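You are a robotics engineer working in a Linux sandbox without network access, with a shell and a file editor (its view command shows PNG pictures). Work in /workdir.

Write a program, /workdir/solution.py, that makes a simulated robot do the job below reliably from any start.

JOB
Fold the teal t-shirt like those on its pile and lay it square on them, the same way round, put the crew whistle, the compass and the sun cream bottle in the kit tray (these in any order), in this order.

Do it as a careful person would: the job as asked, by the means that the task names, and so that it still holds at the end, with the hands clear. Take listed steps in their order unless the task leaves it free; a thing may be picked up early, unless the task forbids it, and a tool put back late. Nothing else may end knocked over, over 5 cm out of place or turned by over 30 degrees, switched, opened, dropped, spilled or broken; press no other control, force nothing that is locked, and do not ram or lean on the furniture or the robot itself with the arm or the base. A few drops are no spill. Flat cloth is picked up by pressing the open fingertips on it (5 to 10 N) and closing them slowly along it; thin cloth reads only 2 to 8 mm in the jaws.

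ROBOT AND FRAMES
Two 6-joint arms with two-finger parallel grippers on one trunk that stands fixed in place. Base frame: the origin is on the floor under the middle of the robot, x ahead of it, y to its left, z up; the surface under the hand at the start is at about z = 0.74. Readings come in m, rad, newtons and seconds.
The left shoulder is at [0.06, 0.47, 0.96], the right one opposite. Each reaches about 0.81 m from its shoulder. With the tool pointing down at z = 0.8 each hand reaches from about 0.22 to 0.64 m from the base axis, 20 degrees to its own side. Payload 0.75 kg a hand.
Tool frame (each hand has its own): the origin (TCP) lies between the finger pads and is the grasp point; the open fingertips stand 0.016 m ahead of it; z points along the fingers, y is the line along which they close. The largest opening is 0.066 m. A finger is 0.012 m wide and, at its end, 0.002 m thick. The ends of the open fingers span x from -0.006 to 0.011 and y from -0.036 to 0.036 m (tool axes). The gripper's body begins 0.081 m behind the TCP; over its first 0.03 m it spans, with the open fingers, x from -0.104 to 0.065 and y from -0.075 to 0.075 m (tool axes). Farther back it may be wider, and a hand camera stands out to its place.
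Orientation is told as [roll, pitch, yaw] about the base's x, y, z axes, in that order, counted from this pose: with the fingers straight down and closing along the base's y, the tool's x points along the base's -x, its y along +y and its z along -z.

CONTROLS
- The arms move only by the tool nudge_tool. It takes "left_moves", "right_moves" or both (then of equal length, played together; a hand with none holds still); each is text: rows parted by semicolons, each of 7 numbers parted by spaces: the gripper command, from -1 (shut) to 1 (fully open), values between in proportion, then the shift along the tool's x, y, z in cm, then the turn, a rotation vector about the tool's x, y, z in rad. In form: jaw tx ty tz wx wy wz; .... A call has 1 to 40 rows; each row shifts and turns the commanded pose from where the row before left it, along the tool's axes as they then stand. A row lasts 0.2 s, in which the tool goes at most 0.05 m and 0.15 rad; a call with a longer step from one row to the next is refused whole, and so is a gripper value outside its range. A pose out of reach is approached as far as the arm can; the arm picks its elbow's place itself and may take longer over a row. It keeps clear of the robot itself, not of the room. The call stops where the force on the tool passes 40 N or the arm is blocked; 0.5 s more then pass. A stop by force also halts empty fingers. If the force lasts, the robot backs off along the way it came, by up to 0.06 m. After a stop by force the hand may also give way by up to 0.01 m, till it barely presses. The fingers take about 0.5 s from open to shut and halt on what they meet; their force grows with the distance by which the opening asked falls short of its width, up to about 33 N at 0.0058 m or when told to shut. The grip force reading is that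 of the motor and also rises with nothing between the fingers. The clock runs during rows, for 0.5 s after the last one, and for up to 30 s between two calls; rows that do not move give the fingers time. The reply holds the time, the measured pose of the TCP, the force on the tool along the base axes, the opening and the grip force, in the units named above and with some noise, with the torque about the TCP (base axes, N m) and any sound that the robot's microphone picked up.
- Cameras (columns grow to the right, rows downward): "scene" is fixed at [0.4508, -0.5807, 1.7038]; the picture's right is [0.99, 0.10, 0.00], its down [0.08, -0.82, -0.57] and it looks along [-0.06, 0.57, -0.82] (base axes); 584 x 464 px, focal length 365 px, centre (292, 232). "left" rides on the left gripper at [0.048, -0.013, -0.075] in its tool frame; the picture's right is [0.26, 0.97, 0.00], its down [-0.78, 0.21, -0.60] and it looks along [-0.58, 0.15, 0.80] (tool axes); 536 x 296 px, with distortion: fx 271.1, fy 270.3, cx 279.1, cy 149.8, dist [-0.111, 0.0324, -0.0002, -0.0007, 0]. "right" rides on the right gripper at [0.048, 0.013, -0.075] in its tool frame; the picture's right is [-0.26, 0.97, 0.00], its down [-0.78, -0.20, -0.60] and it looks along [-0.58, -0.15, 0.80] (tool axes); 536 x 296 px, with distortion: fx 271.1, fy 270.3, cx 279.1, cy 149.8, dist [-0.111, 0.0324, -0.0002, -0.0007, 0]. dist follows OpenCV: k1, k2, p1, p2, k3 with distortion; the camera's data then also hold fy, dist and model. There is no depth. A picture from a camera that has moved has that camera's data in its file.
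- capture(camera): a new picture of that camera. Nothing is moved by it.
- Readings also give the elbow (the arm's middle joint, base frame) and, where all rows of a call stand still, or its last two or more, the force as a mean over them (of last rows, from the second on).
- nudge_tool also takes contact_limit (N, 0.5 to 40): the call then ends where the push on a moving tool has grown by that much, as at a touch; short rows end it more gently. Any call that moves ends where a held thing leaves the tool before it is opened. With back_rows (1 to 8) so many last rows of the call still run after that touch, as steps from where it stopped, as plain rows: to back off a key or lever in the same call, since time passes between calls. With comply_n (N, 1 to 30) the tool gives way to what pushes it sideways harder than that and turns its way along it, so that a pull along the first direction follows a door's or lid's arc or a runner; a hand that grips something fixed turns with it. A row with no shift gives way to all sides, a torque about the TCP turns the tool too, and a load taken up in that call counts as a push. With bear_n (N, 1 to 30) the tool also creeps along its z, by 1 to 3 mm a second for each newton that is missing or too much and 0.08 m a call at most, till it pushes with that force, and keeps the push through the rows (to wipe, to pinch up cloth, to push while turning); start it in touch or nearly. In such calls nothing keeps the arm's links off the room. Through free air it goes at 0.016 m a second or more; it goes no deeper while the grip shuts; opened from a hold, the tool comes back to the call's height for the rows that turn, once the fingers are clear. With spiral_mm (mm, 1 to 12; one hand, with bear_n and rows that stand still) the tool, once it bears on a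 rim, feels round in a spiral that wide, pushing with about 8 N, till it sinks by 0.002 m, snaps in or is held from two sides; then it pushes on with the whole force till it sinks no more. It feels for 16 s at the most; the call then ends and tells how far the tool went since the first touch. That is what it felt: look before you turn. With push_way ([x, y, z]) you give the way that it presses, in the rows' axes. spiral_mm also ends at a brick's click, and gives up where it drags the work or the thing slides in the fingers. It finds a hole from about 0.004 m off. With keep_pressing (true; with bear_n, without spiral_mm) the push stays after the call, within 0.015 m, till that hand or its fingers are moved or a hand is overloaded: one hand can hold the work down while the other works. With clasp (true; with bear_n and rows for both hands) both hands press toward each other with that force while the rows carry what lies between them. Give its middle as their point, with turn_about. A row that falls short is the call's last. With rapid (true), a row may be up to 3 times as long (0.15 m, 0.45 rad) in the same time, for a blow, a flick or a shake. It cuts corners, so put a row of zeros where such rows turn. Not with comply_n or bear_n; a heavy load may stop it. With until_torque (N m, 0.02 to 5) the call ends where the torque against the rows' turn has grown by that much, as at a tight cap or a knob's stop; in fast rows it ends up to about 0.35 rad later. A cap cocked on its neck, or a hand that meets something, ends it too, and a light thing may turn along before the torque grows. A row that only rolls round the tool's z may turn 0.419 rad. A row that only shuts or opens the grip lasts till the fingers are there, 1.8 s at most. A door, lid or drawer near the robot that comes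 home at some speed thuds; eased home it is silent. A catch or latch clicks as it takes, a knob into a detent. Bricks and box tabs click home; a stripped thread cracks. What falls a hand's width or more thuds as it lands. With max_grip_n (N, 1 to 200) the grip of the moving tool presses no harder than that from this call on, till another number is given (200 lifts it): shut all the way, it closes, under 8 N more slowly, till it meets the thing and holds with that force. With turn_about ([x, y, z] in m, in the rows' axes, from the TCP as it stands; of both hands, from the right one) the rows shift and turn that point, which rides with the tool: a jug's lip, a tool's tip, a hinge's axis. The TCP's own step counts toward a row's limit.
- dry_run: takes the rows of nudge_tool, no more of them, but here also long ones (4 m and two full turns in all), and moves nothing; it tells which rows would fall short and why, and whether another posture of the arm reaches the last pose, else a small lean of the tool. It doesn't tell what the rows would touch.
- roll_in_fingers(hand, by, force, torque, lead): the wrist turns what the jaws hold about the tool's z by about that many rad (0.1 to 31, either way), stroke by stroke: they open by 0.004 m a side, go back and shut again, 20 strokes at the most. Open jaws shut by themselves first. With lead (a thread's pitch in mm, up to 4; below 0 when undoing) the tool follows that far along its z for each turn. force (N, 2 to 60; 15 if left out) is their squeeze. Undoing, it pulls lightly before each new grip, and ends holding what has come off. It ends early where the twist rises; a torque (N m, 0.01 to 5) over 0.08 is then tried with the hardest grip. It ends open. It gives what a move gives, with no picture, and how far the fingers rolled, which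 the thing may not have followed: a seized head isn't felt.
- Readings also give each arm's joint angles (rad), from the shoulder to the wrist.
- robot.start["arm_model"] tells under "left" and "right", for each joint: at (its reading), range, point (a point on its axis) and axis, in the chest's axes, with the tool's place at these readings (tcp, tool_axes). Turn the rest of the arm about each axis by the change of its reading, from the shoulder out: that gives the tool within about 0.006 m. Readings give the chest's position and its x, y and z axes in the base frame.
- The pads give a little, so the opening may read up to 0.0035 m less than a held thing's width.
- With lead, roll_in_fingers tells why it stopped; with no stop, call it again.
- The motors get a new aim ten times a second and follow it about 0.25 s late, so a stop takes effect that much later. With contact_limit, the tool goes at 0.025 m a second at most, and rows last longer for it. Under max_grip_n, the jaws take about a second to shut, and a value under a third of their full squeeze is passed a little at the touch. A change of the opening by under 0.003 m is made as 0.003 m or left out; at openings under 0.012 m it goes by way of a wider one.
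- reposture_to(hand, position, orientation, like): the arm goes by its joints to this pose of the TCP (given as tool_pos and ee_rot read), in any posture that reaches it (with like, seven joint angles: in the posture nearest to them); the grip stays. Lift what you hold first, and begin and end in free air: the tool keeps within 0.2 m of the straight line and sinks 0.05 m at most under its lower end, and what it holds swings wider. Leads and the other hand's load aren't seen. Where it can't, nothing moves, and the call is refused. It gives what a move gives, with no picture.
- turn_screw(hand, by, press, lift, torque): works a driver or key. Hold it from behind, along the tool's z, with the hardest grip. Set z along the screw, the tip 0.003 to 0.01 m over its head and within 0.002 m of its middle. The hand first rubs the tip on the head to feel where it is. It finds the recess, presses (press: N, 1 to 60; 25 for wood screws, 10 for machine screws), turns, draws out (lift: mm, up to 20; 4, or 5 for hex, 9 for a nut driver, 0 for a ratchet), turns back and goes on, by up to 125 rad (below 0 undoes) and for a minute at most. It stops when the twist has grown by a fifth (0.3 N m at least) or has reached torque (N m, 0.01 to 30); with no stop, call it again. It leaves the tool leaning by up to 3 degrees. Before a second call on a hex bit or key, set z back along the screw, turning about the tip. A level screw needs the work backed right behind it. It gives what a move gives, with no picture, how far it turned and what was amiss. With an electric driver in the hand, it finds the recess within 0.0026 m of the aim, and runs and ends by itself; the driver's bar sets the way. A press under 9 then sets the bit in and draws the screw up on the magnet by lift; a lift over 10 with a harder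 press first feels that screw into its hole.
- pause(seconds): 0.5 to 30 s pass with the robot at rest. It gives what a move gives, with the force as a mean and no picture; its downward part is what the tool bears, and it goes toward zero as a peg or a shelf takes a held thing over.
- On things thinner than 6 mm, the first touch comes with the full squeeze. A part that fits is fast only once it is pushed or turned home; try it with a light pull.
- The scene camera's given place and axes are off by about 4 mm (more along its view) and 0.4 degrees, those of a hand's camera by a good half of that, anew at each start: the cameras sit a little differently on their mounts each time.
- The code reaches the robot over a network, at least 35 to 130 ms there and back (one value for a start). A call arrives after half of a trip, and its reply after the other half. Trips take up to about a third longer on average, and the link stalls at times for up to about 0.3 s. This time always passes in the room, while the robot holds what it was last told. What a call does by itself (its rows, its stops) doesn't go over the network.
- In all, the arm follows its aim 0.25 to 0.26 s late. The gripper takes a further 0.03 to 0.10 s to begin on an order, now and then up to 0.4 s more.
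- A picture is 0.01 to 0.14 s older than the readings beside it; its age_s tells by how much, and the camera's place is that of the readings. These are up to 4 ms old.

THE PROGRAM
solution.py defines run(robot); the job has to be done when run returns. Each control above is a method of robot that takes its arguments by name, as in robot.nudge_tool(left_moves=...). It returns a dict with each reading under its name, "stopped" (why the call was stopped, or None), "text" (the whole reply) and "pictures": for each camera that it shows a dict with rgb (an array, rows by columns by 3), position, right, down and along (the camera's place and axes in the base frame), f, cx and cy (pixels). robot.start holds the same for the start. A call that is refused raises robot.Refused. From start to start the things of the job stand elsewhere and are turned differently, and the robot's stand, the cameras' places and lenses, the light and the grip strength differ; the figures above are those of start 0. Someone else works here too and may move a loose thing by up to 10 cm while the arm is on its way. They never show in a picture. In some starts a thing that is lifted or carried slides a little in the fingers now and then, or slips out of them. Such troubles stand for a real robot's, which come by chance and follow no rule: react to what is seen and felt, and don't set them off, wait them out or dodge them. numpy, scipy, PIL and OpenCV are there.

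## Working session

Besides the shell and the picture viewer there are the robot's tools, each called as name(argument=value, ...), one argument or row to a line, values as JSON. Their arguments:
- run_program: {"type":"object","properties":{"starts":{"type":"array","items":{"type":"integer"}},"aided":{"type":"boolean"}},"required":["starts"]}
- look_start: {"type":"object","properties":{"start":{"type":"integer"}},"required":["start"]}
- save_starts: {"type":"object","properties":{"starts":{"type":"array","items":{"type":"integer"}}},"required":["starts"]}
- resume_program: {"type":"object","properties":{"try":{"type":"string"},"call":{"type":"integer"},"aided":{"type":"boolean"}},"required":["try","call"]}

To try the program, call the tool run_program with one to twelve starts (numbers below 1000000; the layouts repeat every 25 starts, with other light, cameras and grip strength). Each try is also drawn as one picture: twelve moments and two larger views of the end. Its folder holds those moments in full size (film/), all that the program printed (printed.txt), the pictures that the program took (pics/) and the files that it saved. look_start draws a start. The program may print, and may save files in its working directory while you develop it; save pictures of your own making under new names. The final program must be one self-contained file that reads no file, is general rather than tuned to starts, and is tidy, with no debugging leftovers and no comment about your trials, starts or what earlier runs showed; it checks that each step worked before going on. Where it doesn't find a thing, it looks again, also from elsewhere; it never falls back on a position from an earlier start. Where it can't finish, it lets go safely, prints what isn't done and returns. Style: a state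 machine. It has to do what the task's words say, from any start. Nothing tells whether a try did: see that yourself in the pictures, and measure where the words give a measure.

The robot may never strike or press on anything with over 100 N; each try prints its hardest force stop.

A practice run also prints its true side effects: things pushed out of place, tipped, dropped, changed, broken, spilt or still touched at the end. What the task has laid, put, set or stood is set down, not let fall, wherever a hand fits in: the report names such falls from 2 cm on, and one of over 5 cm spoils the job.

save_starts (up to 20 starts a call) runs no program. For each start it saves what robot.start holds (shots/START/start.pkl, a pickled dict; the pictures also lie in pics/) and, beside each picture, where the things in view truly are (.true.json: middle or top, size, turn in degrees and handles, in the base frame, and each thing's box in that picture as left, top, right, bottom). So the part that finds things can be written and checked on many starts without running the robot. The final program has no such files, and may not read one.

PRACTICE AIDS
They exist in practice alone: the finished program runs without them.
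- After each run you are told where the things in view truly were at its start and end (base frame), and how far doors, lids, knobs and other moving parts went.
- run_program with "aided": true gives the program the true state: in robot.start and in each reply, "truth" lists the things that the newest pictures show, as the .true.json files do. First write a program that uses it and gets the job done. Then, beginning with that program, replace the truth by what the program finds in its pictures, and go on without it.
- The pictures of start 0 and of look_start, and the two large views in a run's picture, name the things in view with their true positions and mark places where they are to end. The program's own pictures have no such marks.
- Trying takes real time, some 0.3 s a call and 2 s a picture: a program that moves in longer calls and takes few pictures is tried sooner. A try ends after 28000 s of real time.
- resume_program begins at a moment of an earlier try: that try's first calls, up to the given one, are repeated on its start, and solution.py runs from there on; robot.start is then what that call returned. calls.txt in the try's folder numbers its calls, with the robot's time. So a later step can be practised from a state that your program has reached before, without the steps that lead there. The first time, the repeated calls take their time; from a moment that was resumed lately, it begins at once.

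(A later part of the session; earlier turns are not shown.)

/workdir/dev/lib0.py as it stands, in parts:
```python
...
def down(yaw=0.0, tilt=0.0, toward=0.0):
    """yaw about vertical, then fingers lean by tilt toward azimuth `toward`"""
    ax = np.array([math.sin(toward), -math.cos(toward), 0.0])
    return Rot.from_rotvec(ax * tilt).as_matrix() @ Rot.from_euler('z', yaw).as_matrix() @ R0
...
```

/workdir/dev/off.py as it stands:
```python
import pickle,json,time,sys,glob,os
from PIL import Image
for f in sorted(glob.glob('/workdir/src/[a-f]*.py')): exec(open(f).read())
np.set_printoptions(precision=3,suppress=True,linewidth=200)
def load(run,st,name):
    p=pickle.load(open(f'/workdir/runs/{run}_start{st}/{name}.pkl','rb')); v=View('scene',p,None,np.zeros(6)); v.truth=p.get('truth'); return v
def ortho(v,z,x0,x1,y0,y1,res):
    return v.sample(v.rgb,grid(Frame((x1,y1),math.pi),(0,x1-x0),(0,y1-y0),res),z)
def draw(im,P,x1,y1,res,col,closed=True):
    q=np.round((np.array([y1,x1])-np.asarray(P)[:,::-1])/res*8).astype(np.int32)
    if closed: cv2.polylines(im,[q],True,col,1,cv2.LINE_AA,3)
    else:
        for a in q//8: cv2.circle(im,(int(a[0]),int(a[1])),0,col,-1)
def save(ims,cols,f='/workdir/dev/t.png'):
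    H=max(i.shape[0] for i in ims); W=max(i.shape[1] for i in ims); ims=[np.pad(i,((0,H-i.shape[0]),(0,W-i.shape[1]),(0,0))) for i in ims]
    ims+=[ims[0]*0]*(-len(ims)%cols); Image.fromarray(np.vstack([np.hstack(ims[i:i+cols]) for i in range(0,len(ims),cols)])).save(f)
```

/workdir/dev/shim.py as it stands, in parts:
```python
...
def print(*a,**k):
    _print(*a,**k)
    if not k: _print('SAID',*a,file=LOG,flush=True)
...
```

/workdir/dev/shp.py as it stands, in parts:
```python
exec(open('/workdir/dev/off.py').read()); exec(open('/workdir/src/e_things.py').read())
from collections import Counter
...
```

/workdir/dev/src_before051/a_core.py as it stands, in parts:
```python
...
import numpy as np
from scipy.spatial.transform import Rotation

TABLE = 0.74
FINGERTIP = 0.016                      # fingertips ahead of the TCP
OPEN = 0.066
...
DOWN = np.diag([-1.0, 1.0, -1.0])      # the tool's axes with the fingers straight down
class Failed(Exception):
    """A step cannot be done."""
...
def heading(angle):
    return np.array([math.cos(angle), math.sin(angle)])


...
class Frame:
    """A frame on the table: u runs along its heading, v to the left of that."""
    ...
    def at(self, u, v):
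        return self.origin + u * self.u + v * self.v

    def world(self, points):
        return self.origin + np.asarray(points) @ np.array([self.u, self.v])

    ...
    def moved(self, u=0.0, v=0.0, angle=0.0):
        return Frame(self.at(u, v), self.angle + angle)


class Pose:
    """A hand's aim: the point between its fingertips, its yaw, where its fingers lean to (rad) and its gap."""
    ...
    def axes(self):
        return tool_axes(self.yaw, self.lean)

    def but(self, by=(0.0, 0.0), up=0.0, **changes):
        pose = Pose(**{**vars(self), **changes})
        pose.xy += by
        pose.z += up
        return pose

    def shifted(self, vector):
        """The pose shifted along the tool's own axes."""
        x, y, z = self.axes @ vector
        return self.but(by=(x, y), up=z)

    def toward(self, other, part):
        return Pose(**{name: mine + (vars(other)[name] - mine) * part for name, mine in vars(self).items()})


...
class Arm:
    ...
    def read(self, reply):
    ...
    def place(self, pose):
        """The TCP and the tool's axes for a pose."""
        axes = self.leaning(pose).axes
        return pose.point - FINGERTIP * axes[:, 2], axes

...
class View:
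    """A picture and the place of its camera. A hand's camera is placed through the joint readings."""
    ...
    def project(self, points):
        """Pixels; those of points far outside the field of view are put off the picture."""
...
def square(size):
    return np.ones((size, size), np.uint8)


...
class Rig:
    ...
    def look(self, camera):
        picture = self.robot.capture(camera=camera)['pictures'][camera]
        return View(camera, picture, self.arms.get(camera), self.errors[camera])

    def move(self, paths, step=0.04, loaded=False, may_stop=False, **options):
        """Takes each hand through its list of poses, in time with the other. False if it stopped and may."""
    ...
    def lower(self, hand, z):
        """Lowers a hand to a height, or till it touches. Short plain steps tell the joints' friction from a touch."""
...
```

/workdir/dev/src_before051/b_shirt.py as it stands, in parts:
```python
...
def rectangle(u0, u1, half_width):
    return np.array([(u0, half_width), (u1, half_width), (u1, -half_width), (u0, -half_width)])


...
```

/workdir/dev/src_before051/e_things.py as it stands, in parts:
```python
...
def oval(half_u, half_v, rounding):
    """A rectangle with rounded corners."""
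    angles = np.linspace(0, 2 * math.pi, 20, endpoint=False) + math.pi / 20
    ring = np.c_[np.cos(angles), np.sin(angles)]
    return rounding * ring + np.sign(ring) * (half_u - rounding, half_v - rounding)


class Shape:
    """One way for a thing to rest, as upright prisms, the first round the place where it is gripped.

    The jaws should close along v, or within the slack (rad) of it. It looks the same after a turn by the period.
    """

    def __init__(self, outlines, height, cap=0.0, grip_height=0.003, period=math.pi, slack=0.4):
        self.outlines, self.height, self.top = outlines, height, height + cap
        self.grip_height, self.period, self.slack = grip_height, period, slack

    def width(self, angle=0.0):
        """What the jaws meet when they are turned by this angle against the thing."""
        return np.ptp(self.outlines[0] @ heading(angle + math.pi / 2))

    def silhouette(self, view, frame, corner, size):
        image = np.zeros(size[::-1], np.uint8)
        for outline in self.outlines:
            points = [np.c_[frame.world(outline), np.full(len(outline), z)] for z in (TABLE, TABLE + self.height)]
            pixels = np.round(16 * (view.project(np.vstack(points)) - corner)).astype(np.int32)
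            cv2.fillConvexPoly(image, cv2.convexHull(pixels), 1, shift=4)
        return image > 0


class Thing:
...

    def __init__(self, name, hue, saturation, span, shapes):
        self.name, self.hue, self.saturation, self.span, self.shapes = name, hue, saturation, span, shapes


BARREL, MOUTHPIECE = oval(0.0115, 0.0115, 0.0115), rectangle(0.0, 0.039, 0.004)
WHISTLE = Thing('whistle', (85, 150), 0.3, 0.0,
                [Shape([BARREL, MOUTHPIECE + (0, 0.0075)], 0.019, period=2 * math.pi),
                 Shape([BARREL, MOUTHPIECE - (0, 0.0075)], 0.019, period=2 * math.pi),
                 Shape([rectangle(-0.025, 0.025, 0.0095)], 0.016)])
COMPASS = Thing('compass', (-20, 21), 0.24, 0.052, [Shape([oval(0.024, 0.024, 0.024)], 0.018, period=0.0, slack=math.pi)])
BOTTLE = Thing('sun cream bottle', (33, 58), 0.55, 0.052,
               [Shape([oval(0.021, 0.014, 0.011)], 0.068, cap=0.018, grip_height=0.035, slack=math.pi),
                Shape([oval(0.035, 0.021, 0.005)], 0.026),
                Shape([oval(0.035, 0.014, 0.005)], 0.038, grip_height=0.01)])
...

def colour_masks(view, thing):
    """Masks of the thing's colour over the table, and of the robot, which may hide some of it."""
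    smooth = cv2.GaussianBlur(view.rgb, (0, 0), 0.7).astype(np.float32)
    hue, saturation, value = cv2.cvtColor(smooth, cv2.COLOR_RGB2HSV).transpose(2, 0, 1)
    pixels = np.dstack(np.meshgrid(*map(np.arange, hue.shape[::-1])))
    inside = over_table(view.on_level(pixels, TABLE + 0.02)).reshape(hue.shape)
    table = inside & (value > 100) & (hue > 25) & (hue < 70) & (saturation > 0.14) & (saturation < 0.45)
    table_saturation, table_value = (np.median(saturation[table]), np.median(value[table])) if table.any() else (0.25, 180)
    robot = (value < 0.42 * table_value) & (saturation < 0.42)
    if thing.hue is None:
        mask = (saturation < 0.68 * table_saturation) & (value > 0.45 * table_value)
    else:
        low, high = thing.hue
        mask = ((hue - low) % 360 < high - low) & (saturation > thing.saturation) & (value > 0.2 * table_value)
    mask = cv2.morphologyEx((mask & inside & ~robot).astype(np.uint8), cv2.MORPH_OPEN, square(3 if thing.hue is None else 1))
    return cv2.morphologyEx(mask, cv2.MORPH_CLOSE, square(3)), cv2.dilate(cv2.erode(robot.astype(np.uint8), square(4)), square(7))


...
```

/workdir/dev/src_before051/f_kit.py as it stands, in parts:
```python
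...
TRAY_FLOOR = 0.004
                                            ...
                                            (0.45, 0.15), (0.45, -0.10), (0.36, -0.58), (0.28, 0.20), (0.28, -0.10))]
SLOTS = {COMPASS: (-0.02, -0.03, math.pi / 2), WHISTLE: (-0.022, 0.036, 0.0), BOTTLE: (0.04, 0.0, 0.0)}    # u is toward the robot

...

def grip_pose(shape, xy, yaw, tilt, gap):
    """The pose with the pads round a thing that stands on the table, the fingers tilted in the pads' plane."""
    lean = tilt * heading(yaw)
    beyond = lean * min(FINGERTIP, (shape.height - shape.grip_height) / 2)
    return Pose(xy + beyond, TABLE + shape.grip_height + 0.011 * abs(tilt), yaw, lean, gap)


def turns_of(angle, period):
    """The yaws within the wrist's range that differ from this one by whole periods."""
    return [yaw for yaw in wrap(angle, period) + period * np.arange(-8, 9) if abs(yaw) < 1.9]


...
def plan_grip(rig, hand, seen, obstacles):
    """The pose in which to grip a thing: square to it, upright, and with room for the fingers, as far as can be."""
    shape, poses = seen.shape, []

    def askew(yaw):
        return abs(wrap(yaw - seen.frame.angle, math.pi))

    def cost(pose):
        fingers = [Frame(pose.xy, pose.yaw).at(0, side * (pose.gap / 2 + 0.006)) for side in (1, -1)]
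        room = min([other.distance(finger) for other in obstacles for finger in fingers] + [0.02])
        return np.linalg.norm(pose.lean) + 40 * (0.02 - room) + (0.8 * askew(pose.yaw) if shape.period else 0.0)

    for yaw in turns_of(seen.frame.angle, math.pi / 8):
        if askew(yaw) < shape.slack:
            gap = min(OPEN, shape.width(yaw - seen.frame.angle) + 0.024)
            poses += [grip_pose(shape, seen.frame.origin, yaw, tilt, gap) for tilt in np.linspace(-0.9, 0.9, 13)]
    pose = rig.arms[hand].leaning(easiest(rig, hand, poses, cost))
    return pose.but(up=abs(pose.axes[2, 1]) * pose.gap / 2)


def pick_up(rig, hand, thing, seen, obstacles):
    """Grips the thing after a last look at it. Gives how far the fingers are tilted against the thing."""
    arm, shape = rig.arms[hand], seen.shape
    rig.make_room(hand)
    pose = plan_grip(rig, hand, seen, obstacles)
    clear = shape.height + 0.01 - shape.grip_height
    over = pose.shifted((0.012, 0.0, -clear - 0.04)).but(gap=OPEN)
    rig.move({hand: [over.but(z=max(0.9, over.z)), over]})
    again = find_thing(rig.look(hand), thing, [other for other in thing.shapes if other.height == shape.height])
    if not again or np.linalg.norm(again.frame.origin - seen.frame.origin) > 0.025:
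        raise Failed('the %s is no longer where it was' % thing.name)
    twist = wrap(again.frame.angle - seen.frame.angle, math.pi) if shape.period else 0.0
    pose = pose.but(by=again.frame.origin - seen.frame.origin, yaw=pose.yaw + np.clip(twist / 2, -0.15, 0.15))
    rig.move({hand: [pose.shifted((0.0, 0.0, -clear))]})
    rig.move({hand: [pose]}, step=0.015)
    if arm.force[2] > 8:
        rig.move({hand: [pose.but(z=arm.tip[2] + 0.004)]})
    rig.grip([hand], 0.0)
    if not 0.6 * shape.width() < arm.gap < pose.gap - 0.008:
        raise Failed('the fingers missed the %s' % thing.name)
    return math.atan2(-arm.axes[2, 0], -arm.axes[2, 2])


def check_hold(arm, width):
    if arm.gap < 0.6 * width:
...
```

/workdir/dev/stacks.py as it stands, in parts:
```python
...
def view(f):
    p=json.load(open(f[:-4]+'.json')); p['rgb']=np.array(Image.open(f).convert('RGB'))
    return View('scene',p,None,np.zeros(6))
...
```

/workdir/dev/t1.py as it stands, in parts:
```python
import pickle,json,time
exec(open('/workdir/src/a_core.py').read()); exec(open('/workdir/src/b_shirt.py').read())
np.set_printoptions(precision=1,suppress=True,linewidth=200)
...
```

View /workdir/dev/t.png

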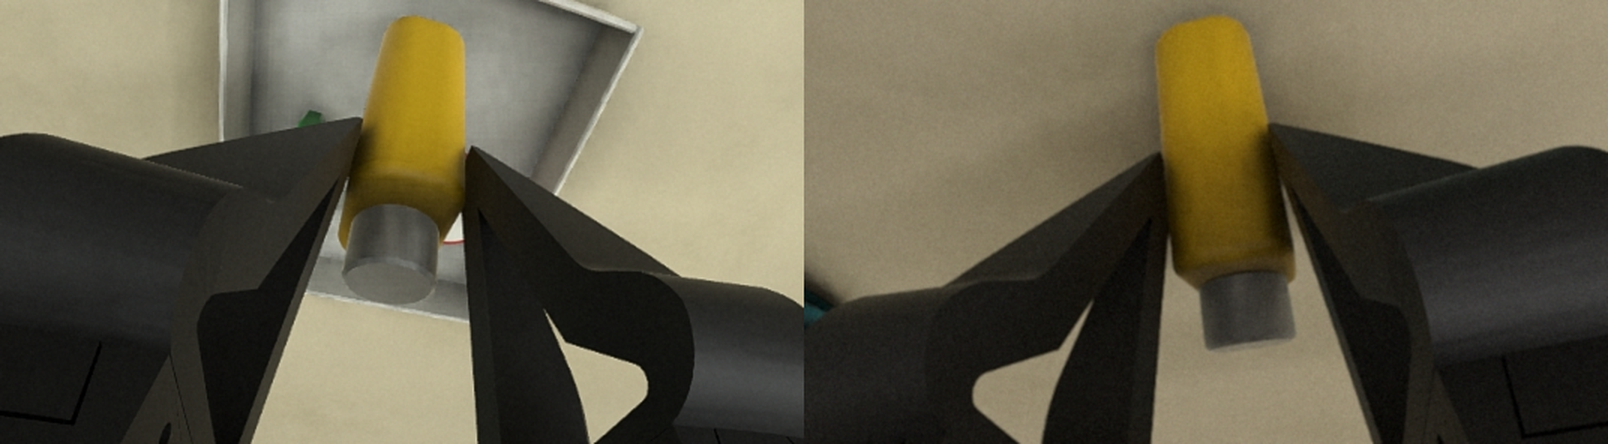

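```bash
cd /workdir; python3 dev/stacks.py 050; cat > dev/slides.py <<'EOF'
import glob,re,collections
out=collections.defaultdict(list)
for f in sorted(glob.glob('/workdir/runs/0[34]*/log.txt')):
    thing=None; last=None
    for l in open(f):
        m=re.search(r'PICK (\w+)',l)
        if m: thing=m.group(1); last=None; g0=float(l.split()[-1])
        if thing and 'left the tool' in l: print(f.split('/')[-2],thing,'SLIP',l.strip()[:60])
        if thing and l.startswith('lower'):
            last=(float(re.search(r'\[ *\S+ +\S+ +([\d.]+) *\]',l).group(1)),float(l.split('gap=')[1]))
        if thing and l.startswith('set_down') and last:
            out[thing].append((last[0],round(1000*(last[1]-g0),1),f.split('/')[-2])); thing=None
for k,v in out.items():
    print(k,len(v)); print('  high',sorted(v)[-9:]); print('  gap',sorted(v,key=lambda a:-abs(a[1]))[:6]); print('  median',sorted(v)[len(v)//2])
EOF
python3 dev/slides.py
```

```text
048_start740 sun SLIP ! STOP stopped in row 5 (left hand): the held thing left the
048_start740 sun SLIP SAID put_in_tray: a move was stopped: stopped in row 5 (left
compass 42
  high [(0.748, 0.0, '047_start745'), (0.748, 0.0, '048_start732'), (0.748, 0.0, '048_start750'), (0.748, 0.0, '048_start773'), (0.749, 0.0, '046_start708'), (0.749, 0.0, '048_start770'), (0.754, 0.0, '047_start736'), (0.775, 0.2, '041_start666'), (0.779, 0.0, '046_start701')]
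  gap [(0.747, -0.6, '048_start771'), (0.747, -0.3, '047_start740'), (0.748, -0.3, '048_start740'), (0.748, -0.3, '048_start753'), (0.775, 0.2, '041_start666'), (0.748, -0.2, '047_start739')]
  median (0.747, 0.0, '047_start744')
whistle 42
  high [(0.748, 0.0, '047_start746'), (0.749, -0.3, '046_start708'), (0.749, 0.0, '041_start667'), (0.749, 0.0, '046_start702'), (0.749, 0.0, '048_start750'), (0.749, 0.0, '048_start751'), (0.749, 0.0, '048_start773'), (0.752, 0.0, '046_start701'), (0.776, 0.0, '041_start652')]
  gap [(0.749, -0.3, '046_start708'), (0.748, -0.2, '046_start716'), (0.745, -0.1, '047_start739'), (0.746, -0.1, '048_start770'), (0.776, 0.0, '041_start652'), (0.748, 0.0, '041_start652')]
  median (0.747, 0.0, '048_start740')
sun 84
  high [(0.782, 0.0, '047_start734'), (0.782, 0.0, '047_start740'), (0.784, 0.0, '048_start750'), (0.796, 0.0, '047_start736'), (0.798, 0.0, '041_start663'), (0.799, 0.0, '047_start732'), (0.8, 0.0, '048_start773'), (0.809, -0.4, '046_start713'), (0.809, 0.0, '046_start716')]
  gap [(0.779, -0.4, '046_start702'), (0.809, -0.4, '046_start713'), (0.782, -0.4, '048_start751'), (0.782, -0.3, '047_start744'), (0.78, -0.3, '048_start771'), (0.778, -0.2, '047_start737')]
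  median (0.778, 0.0, '046_start716')
```

View /workdir/dev/t.png

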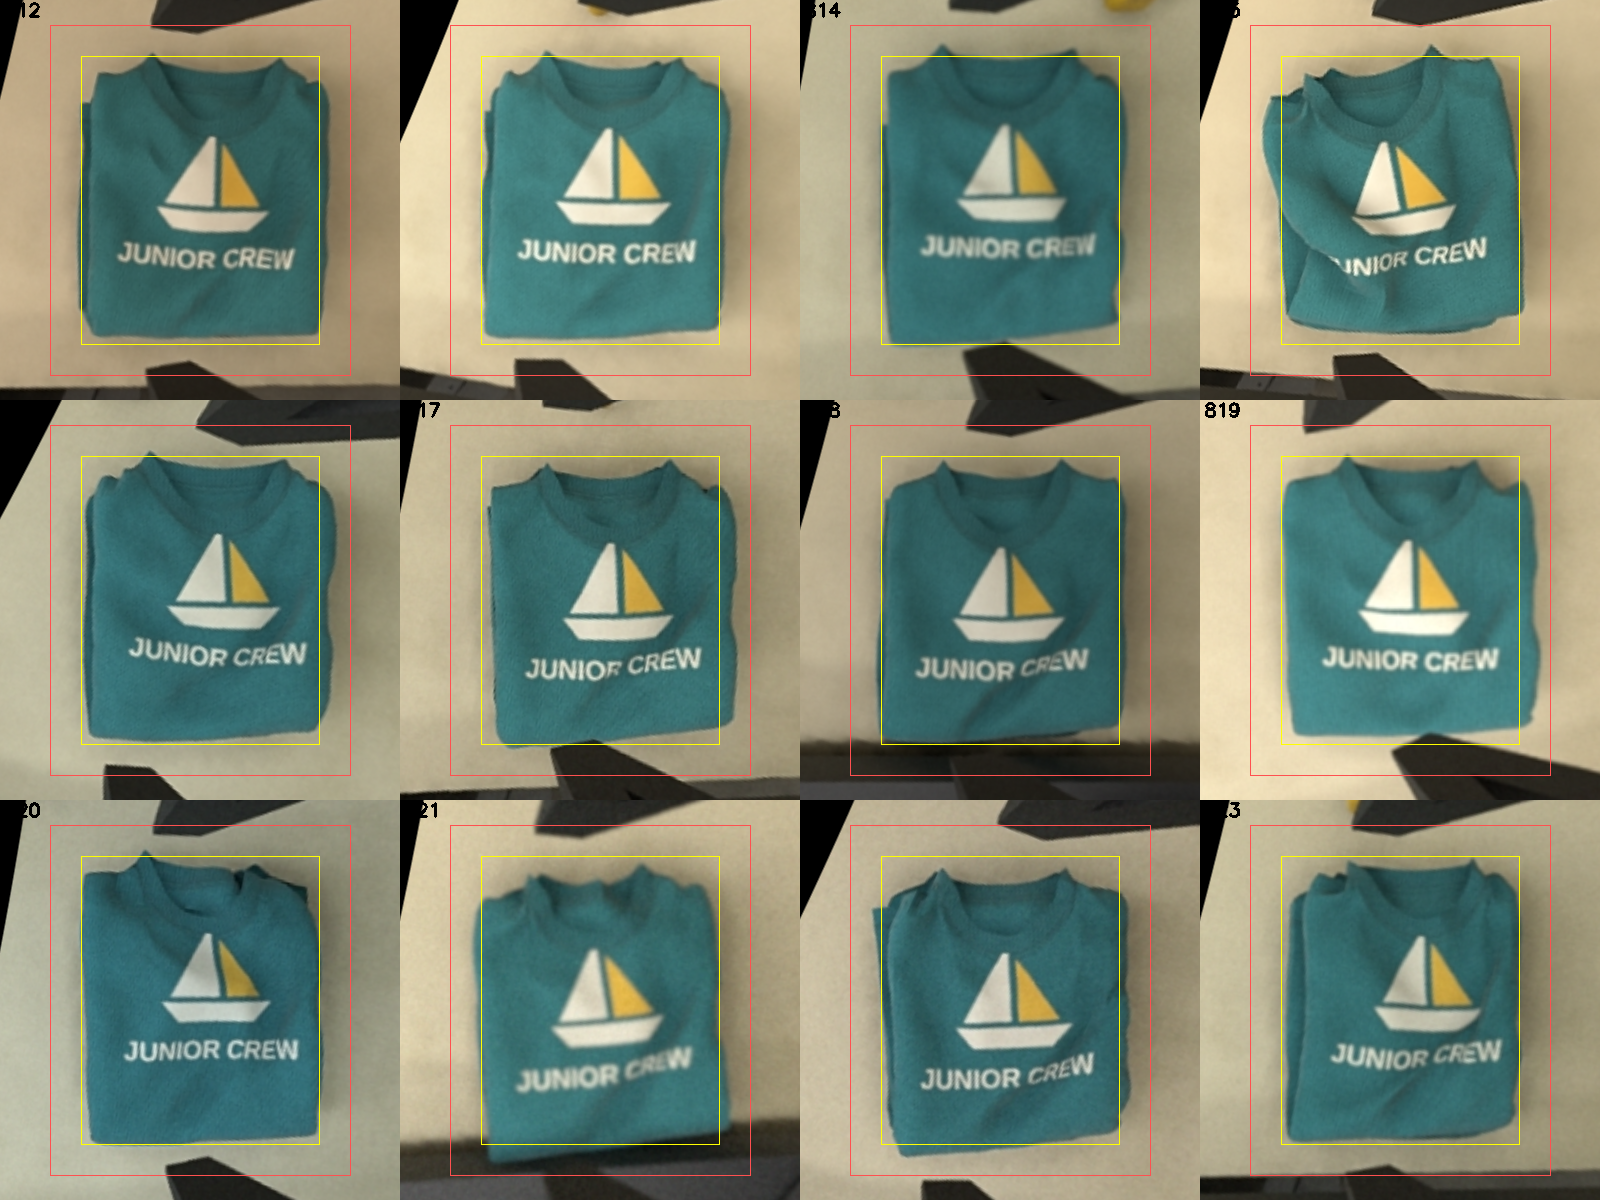

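```bash
cd /workdir; cat > dev/hold.py <<'EOF'
exec(open('/workdir/dev/off.py').read())
from scipy.optimize import minimize
def get(run,hand):
    out=pickle.load(open(f'/workdir/runs/{run}/{hand}.pkl','rb')); p=out['pictures'][hand]
    v=View('scene',p,None,np.zeros(6))
    return v,out
told={'051_start819':('left',[0.2994, 0.3959, 0.8535],[-0.007, 0.018, -0.36]),'052_start800':('right',[0.4036, -0.0088, 0.8074],[-0.024, 0.015, -0.021])}
def prism(o,z0,z1): return np.vstack([np.c_[o,np.full(len(o),z)] for z in (z0,z1)])
ims=[]
for run,(hand,tcp,rot) in told.items():
    v,out=get(run,hand); axes=Rotation.from_euler('xyz',rot).as_matrix()@DOWN; tip=np.array(tcp)+FINGERTIP*axes[:,2]
    smooth=cv2.GaussianBlur(v.rgb,(0,0),0.7).astype(np.float32); hue,sat,val=cv2.cvtColor(smooth,cv2.COLOR_RGB2HSV).transpose(2,0,1)
    mask=(hue>33)&(hue<58)&(sat>0.55)&(val>36)
    print(run,'pixels',mask.sum(),'sat',np.percentile(sat[mask],[5,50]),'val',np.percentile(val[mask],[5,50]))
    for rr,capr in ((0.011,0.011),(0.008,0.011),(0.006,0.011),(0.008,0.012),(0.004,0.011)):
        body=prism(oval(0.021,0.014,rr),0,0.068); cap=prism(oval(capr,capr,capr),0.068,0.086)
        def hulls(g):
            P=Pose((g[0],0),g[1],0,(g[2],0))
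            return [cv2.convexHull(np.round(16*v.project(tip+(X-P.point)@P.axes@axes.T)).astype(np.int32)) for X in (body,cap)]
        def miss(g):
            im=np.zeros(mask.shape,np.uint8)
            for h,c in zip(hulls(g),(1,0)): cv2.fillConvexPoly(im,h,c,shift=4)
            return 1-(mask&(im>0)).sum()/(mask|(im>0)).sum()
        t=time.time(); res=[]
        for s in ((0,0.035,0),(0,0.055,0.3),(0,0.055,-0.3)):
            r=minimize(miss,s,method='Nelder-Mead',options=dict(initial_simplex=np.vstack([s,s+np.diag([0.008,0.015,0.25])]),xatol=1e-3,fatol=1e-3)); res.append(r)
        print(rr,capr,[(np.round(r.x*[1000,1000,57.3]),round(1-r.fun,3)) for r in res],round(time.time()-t,2))
        if rr in (0.011,0.006):
            im=v.rgb.copy(); im[mask]=im[mask]//2+(100,0,100)
            for h in hulls(min(res,key=lambda r:r.fun).x): cv2.polylines(im,[h],True,(0,255,255),1,cv2.LINE_AA,4)
            ims.append(cv2.resize(im[:,130:420],None,fx=2,fy=2))
save(ims,2)
EOF
python3 dev/hold.py
```

```text
051_start819 pixels 8251 sat [0.644 0.811] val [ 58. 154.]
0.011 0.011 [(array([-18.,  60.,  22.]), np.float64(0.915)), (array([-18.,  60.,  22.]), np.float64(0.914)), (array([-18.,  60.,  22.]), np.float64(0.915))] 0.06
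0.008 0.011 [(array([-20.,  61.,  23.]), np.float64(0.915)), (array([-19.,  61.,  23.]), np.float64(0.915)), (array([-20.,  61.,  23.]), np.float64(0.915))] 0.06
0.006 0.011 [(array([-21.,  62.,  23.]), np.float64(0.909)), (array([-21.,  62.,  23.]), np.float64(0.91)), (array([-20.,  61.,  22.]), np.float64(0.909))] 0.06
0.008 0.012 [(array([-20.,  61.,  24.]), np.float64(0.923)), (array([-20.,  61.,  24.]), np.float64(0.922)), (array([-19.,  60.,  23.]), np.float64(0.92))] 0.06
0.004 0.011 [(array([-21.,  62.,  23.]), np.float64(0.904)), (array([-21.,  62.,  23.]), np.float64(0.903)), (array([-21.,  62.,  24.]), np.float64(0.902))] 0.06
052_start800 pixels 11834 sat [0.611 0.864] val [ 44. 118.]
0.011 0.011 [(array([-10.,  40.,  32.]), np.float64(0.888)), (array([-11.,  40.,  34.]), np.float64(0.889)), (array([-11.,  40.,  34.]), np.float64(0.889))] 0.07
0.008 0.011 [(array([-13.,  41.,  34.]), np.float64(0.882)), (array([-13.,  41.,  35.]), np.float64(0.884)), (array([-13.,  41.,  35.]), np.float64(0.885))] 0.06
0.006 0.011 [(array([-15.,  42.,  36.]), np.float64(0.88)), (array([-15.,  42.,  36.]), np.float64(0.881)), (array([-15.,  41.,  36.]), np.float64(0.881))] 0.06
0.008 0.012 [(array([-13.,  40.,  35.]), np.float64(0.884)), (array([-13.,  41.,  36.]), np.float64(0.884)), (array([-14.,  41.,  36.]), np.float64(0.884))] 0.06
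0.004 0.011 [(array([-17.,  42.,  38.]), np.float64(0.876)), (array([-17.,  42.,  38.]), np.float64(0.877)), (array([-17.,  42.,  38.]), np.float64(0.877))] 0.07
```

View /workdir/dev/t.png

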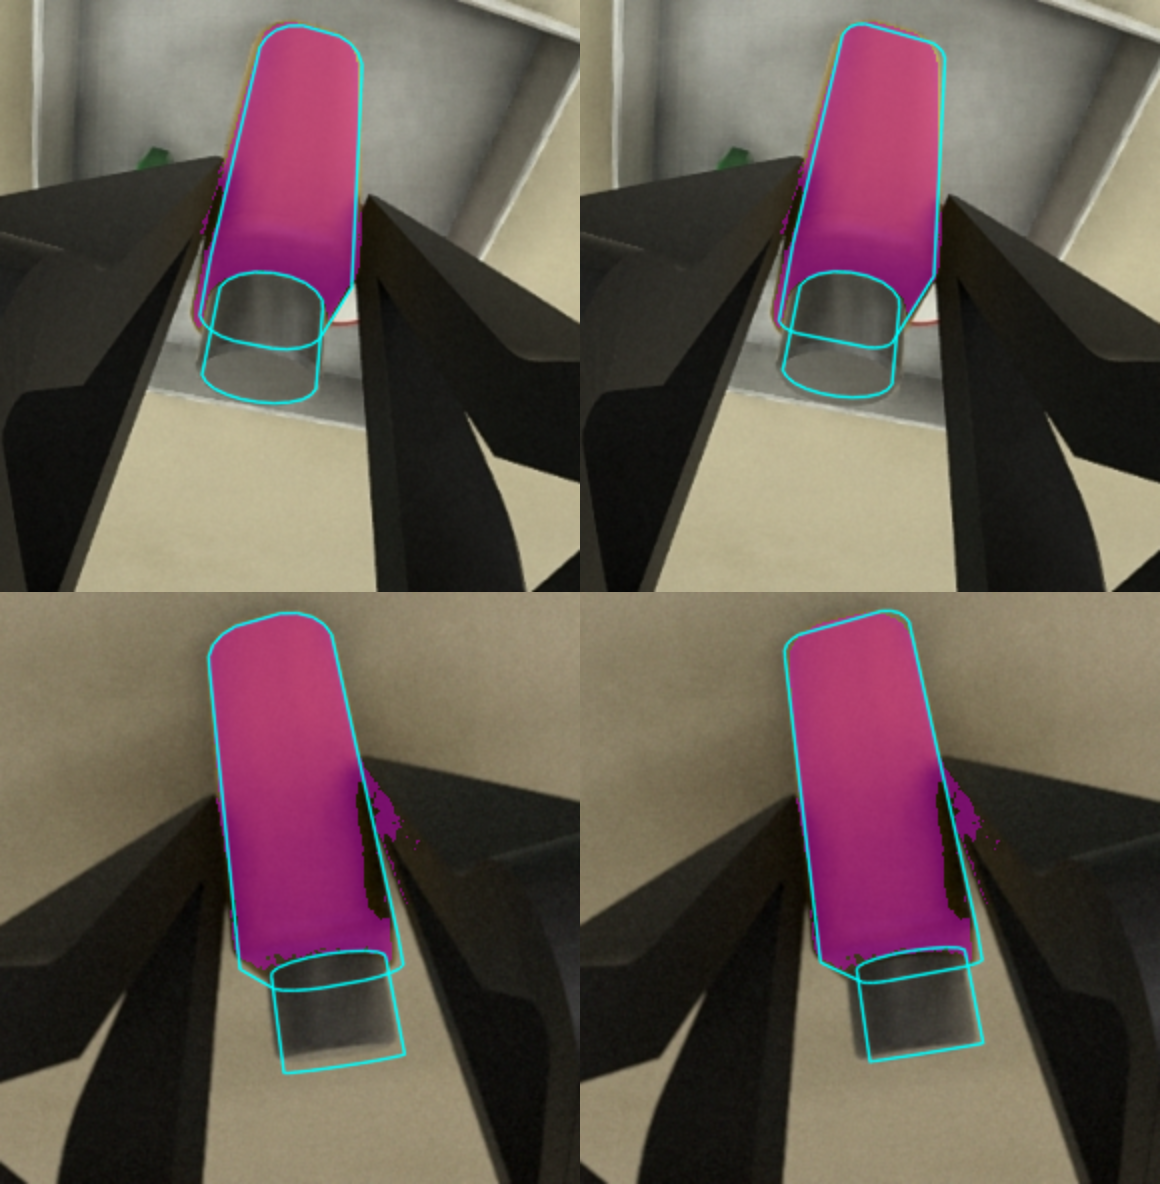

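```bash
cd /workdir; cat dev/ed.py; python3 - <<'EOF'
def sub(f,a,b):
    s=open(f).read(); assert s.count(a)==1,(f,a,s.count(a)); open(f,'w').write(s.replace(a,b))
A,E,F,G='src/a_core.py','src/e_things.py','src/f_kit.py','src/g_job.py'
sub(A,"from scipy.spatial.transform import Rotation\n","from scipy.optimize import minimize\nfrom scipy.spatial.transform import Rotation\n")
sub(E,'''class Shape:
''','''def prism(outline, low, high):
    return np.vstack([np.c_[outline, np.full(len(outline), z)] for z in (low, high)])


def paint(image, pixels, value):
    cv2.fillConvexPoly(image, cv2.convexHull(np.round(16 * pixels).astype(np.int32)), value, shift=4)


class Shape:
''')
sub(E,'''            points = [np.c_[frame.world(outline), np.full(len(outline), z)] for z in (TABLE, TABLE + self.height)]
            pixels = np.round(16 * (view.project(np.vstack(points)) - corner)).astype(np.int32)
            cv2.fillConvexPoly(image, cv2.convexHull(pixels), 1, shift=4)
''','''            paint(image, view.project(prism(frame.world(outline), TABLE, TABLE + self.height)) - corner, 1)
''')
sub(E,'''hue, saturation, span, shapes


BARREL, MOUTHPIECE = oval(0.0115, 0.0115, 0.0115), rectangle(0.0, 0.039, 0.004)
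''','''hue, saturation, span, shapes

    def has_colour(self, hue, saturation):
        low, high = self.hue
        return ((hue - low) % 360 < high - low) & (saturation > self.saturation)


BARREL, MOUTHPIECE, CAP = oval(0.0115, 0.0115, 0.0115), rectangle(0.0, 0.039, 0.004), oval(0.012, 0.012, 0.012)
''')
sub(E,'''def colour_masks(view, thing):
''','''def colours(view):
    """Hue, saturation and value."""
    smooth = cv2.GaussianBlur(view.rgb, (0, 0), 0.7).astype(np.float32)
    return cv2.cvtColor(smooth, cv2.COLOR_RGB2HSV).transpose(2, 0, 1)


def colour_masks(view, thing):
''')
sub(E,'''    smooth = cv2.GaussianBlur(view.rgb, (0, 0), 0.7).astype(np.float32)
    hue, saturation, value = cv2.cvtColor(smooth, cv2.COLOR_RGB2HSV).transpose(2, 0, 1)
''','''    hue, saturation, value = colours(view)
''')
sub(E,'''        low, high = thing.hue
        mask = ((hue - low) % 360 < high - low) & (saturation > thing.saturation) & (value > 0.2 * table_value)
''','''        mask = thing.has_colour(hue, saturation) & (value > 0.2 * table_value)
''')
sub(F,'''def grip_pose(shape, xy, yaw, tilt, gap):
    """The pose with the pads round a thing that stands on the table, the fingers tilted in the pads' plane."""
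    lean = tilt * heading(yaw)
    beyond = lean * min(FINGERTIP, (shape.height - shape.grip_height) / 2)
    return Pose(xy + beyond, TABLE + shape.grip_height + 0.011 * abs(tilt), yaw, lean, gap)
''','''def grip_on(shape, tilt):
    """A grip: how far beyond a thing's middle and how high on it the fingertips are, and their tilt in the pads' plane."""
    return np.array([tilt * min(FINGERTIP, (shape.height - shape.grip_height) / 2), shape.grip_height + 0.011 * abs(tilt), tilt])


def hand_pose(grip, place):
    """The pose of a hand with this grip on a thing. The place gives the middle of the thing's foot and the hand's yaw."""
    beyond, height, tilt = grip
    return place.but(by=beyond * heading(place.yaw), up=height, lean=tilt * heading(place.yaw))


def fit_grip(view, thing, body, cap, guess):
    """The grip that best explains a held thing's silhouette in its hand's picture, and how well it does."""
    hue, saturation, value = colours(view)
    arm, mask = view.arm, thing.has_colour(hue, saturation) & (value > 30)

    def drawn(grip):
        image, pose = np.zeros(mask.shape, np.uint8), hand_pose(grip, Pose((0.0, 0.0), 0.0))
        for points, shows in ((body, 1), (cap, 0)):
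            paint(image, view.project(arm.tip + (points - pose.point) @ pose.axes @ arm.axes.T), shows)
        return image

    def misfit(grip):
        return (0.5 - mask[drawn(grip) > 0]).sum()

    steps = np.vstack([np.zeros(3), np.diag([0.008, 0.015, 0.25])])
    best = min((minimize(misfit, begin, method='Nelder-Mead', options={'initial_simplex': begin + steps, 'maxfev': 200})
                for begin in guess + np.array([(0.0, 0.0, 0.0), (0.0, 0.02, 0.3), (0.0, 0.02, -0.3)])), key=lambda fit: fit.fun).x
    image = drawn(best)
    return best, (mask & (image > 0)).sum() / max(1, (image | mask & cv2.dilate(image, square(41))).sum())


class Load:
    """A thing that a hand has just gripped."""

    def __init__(self, rig, hand, thing, seen):
        self.rig, self.hand, self.arm, self.thing, self.shape = rig, hand, rig.arms[hand], thing, seen.shape
        self.angle, self.width = seen.frame.angle - self.arm.goal.yaw, self.arm.gap
        self.grip = grip_on(self.shape, math.atan2(-self.arm.axes[2, 0], -self.arm.axes[2, 2]))

    def check(self):
        if self.arm.gap < 0.6 * self.width:
            raise Failed('the %s slipped from the fingers' % self.thing.name)

    def has_slid(self):
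        """Looks how a tall thing sits in the fingers, as it can slide far before it is lost, and notes a new grip."""
        shape = self.shape
        self.check()
        if shape.height < 0.05:
            return False
        angle = min((0.0, math.pi / 2), key=lambda angle: abs(shape.width(angle) - self.arm.gap))
        body = prism(Frame((0.0, 0.0), angle).world(shape.outlines[0]), 0.0, shape.height)
        grip, fit = fit_grip(self.rig.look(self.hand), self.thing, body, prism(CAP, shape.height, shape.top), self.grip)
        if fit < 0.7 or (np.abs(grip - self.grip) < (0.015, 0.009, 0.2)).all():
            return False
        self.grip = grip
        return True
''')
sub(F,'''            poses += [grip_pose(shape, seen.frame.origin, yaw, tilt, gap) for tilt in np.linspace(-0.9, 0.9, 13)]
''','''            place = Pose(seen.frame.origin, TABLE, yaw, gap=gap)
            poses += [hand_pose(grip_on(shape, tilt), place) for tilt in np.linspace(-0.9, 0.9, 13)]
''')
sub(F,'''    """Grips the thing after a last look at it. Gives how far the fingers are tilted against the thing."""''','''    """Grips the thing after a last look at it. Gives the load."""''')
s=open(F).read(); i=s.index("    return math.atan2(-arm.axes[2, 0], -arm.axes[2, 2])\n\n\ndef check_hold")
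s=s[:i]+'''    return Load(rig, hand, thing, seen)


def carry(load, via, end, obstacles):
    """Carries a thing to just above a pose: low over the table and over what is in the way, with room to slide down.

    The hold is checked before each climb and at the end. Gives False, from there, if the thing has slid.
    """
    begin, height = load.arm.goal, load.shape.height
    route = [begin.xy]
    for corner in via + [end.xy]:
        route += list(np.linspace(route[-1], corner, 2 + int(np.linalg.norm(corner - route[-1]) / 0.02))[1:])
    legs, z = {}, end.z + max(0.02, 0.35 * height)
    for i, xy in enumerate(route):
        z = max([z] + [end.z + top + 0.5 * height for distance, top in obstacles if min(map(distance, route[i:i + 2])) < 0.045])
        legs.setdefault(z, []).append(begin.toward(end, i / (len(route) - 1)).but(xy=xy, z=z, lean=end.lean))
    for leg in legs.values():
        load.rig.move({load.hand: leg}, step=0.025)
        if load.has_slid():
            return False
    return True


def set_down(load, end):
    """Lowers the hand to a pose and lets go. If the thing meets something on the way, lifts it again and gives False."""
    rig, hand, arm = load.rig, load.hand, load.arm
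    over = arm.goal
    rig.lower(hand, end.z)
    load.check()
    if arm.tip[2] > end.z + 0.016:
        rig.move({hand: [over]}, step=0.015)
        return False
    rig.grip([hand], min(OPEN, arm.gap + 0.014))
    clear = arm.goal.shifted((0.0, 0.0, -0.06))
    rig.move({hand: [clear, clear.but(z=0.92)]}, step=0.02)
    return True


def places_in_tray(load, tray):
    """The ways in which the held thing can take its place in the tray."""
    frame = min((tray.frame.moved(angle=quarter * math.pi / 2) for quarter in range(4)), key=lambda frame: frame.u[0])
    u, v, angle = SLOTS[load.thing]
    outline = np.vstack(load.shape.outlines)
    middle, period = (outline.min(0) + outline.max(0)) / 2, math.pi / 2 if load.shape is BOTTLE.shapes[0] else math.pi
    return [Pose(Frame(frame.at(u, v), load.angle + yaw).at(*-middle), TABLE + TRAY_FLOOR, yaw)
            for yaw in turns_of(frame.angle + angle, period)]
'''
open(F,'w').write(s)
sub(F,"BOTTLE: (0.04, 0.0, 0.0)}","BOTTLE: (0.04, 0.0, math.pi / 2)}")
EOF
sed -n '/^def carry/,/^def set_down/p' src/f_kit.py; tail -50 src/g_job.py
```

```text
def sub(f,*pairs):
    f='/workdir/'+f; s=open(f).read()
    for a,b in pairs:
        assert s.count(a)==1,(f,a,s.count(a))
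        s=s.replace(a,b)
    open(f,'w').write(s)
def carry(load, via, end, obstacles):
    """Carries a thing to just above a pose: low over the table and over what is in the way, with room to slide down.

    The hold is checked before each climb and at the end. Gives False, from there, if the thing has slid.
    """
    begin, height = load.arm.goal, load.shape.height
    route = [begin.xy]
    for corner in via + [end.xy]:
        route += list(np.linspace(route[-1], corner, 2 + int(np.linalg.norm(corner - route[-1]) / 0.02))[1:])
    legs, z = {}, end.z + max(0.02, 0.35 * height)
    for i, xy in enumerate(route):
        z = max([z] + [end.z + top + 0.5 * height for distance, top in obstacles if min(map(distance, route[i:i + 2])) < 0.045])
        legs.setdefault(z, []).append(begin.toward(end, i / (len(route) - 1)).but(xy=xy, z=z, lean=end.lean))
    for leg in legs.values():
        load.rig.move({load.hand: leg}, step=0.025)
        if load.has_slid():
            return False
    return True


def set_down(load, end):
        self.packed = {thing for thing in KIT if inside_tray(self.survey.latest[thing], self.tray)}
        return self.find_thing

    def find_thing(self):
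        for self.thing in self.to_pack:
            if self.thing not in self.packed:
                self.seen = self.survey.locate(self.thing)
                if not inside_tray(self.seen, self.tray):
                    return self.pick_up
                self.packed.add(self.thing)
        return None

    def pick_up(self):
        rig, place = self.rig, self.seen.frame.origin
        packer = rig.nearer_hand(self.tray.frame.origin)
        self.hand = packer if rig.arms[packer].radius(place) < 0.64 else rig.nearer_hand(place)
        self.tilt = pick_up(rig, self.hand, self.thing, self.seen, self.survey.others(self.thing))
        return self.put_in_tray if self.hand == packer else self.pass_on

    def pass_on(self):
        arm = self.rig.arms[self.hand]
        via = np.array([np.clip(arm.goal.xy[0], 0.45, 0.58), arm.side * 0.1])
        relay = max(RELAYS, key=lambda spot: min([0.06] + [other.distance(spot) for other in self.survey.others(self.thing)]))
        end = self.carry([via], [grip_pose(self.seen.shape, relay, yaw, self.tilt, 0.0) for yaw in turns_of(0.0, math.pi / 8)])
        if not set_down(self.rig, self.hand, end):
            raise Failed('the %s met something on its way down' % self.thing.name)
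        return self.check_tray

    def put_in_tray(self):
        end = self.carry([], slot_poses(self.thing, self.seen, self.rig.arms[self.hand].goal.yaw, self.tilt, self.tray))
        if set_down(self.rig, self.hand, end):
            return self.check_tray
        print('put_in_tray: the %s met something on its way down' % self.thing.name)
        return self.pass_on

    def carry(self, via, poses):
        """Carries the held thing to above the easiest of these poses and gives that. Notes where the thing has got to."""
        arm = self.rig.arms[self.hand]
        end = easiest(self.rig, self.hand, poses, lambda pose: 0.1 * abs(pose.yaw - arm.goal.yaw))
        obstacles = [(other.distance, other.shape.top) for other in self.survey.others(self.thing)]
        obstacles.append((self.pile.distance, PILE_TOP + 0.035 - TABLE))
        try:
            carry(self.rig, self.hand, self.seen.shape, via, end, obstacles)
        finally:
            self.survey.seen[self.thing] = self.seen.at(arm.tip[:2])
        return end


def run(robot):
    Job(robot).run()
```

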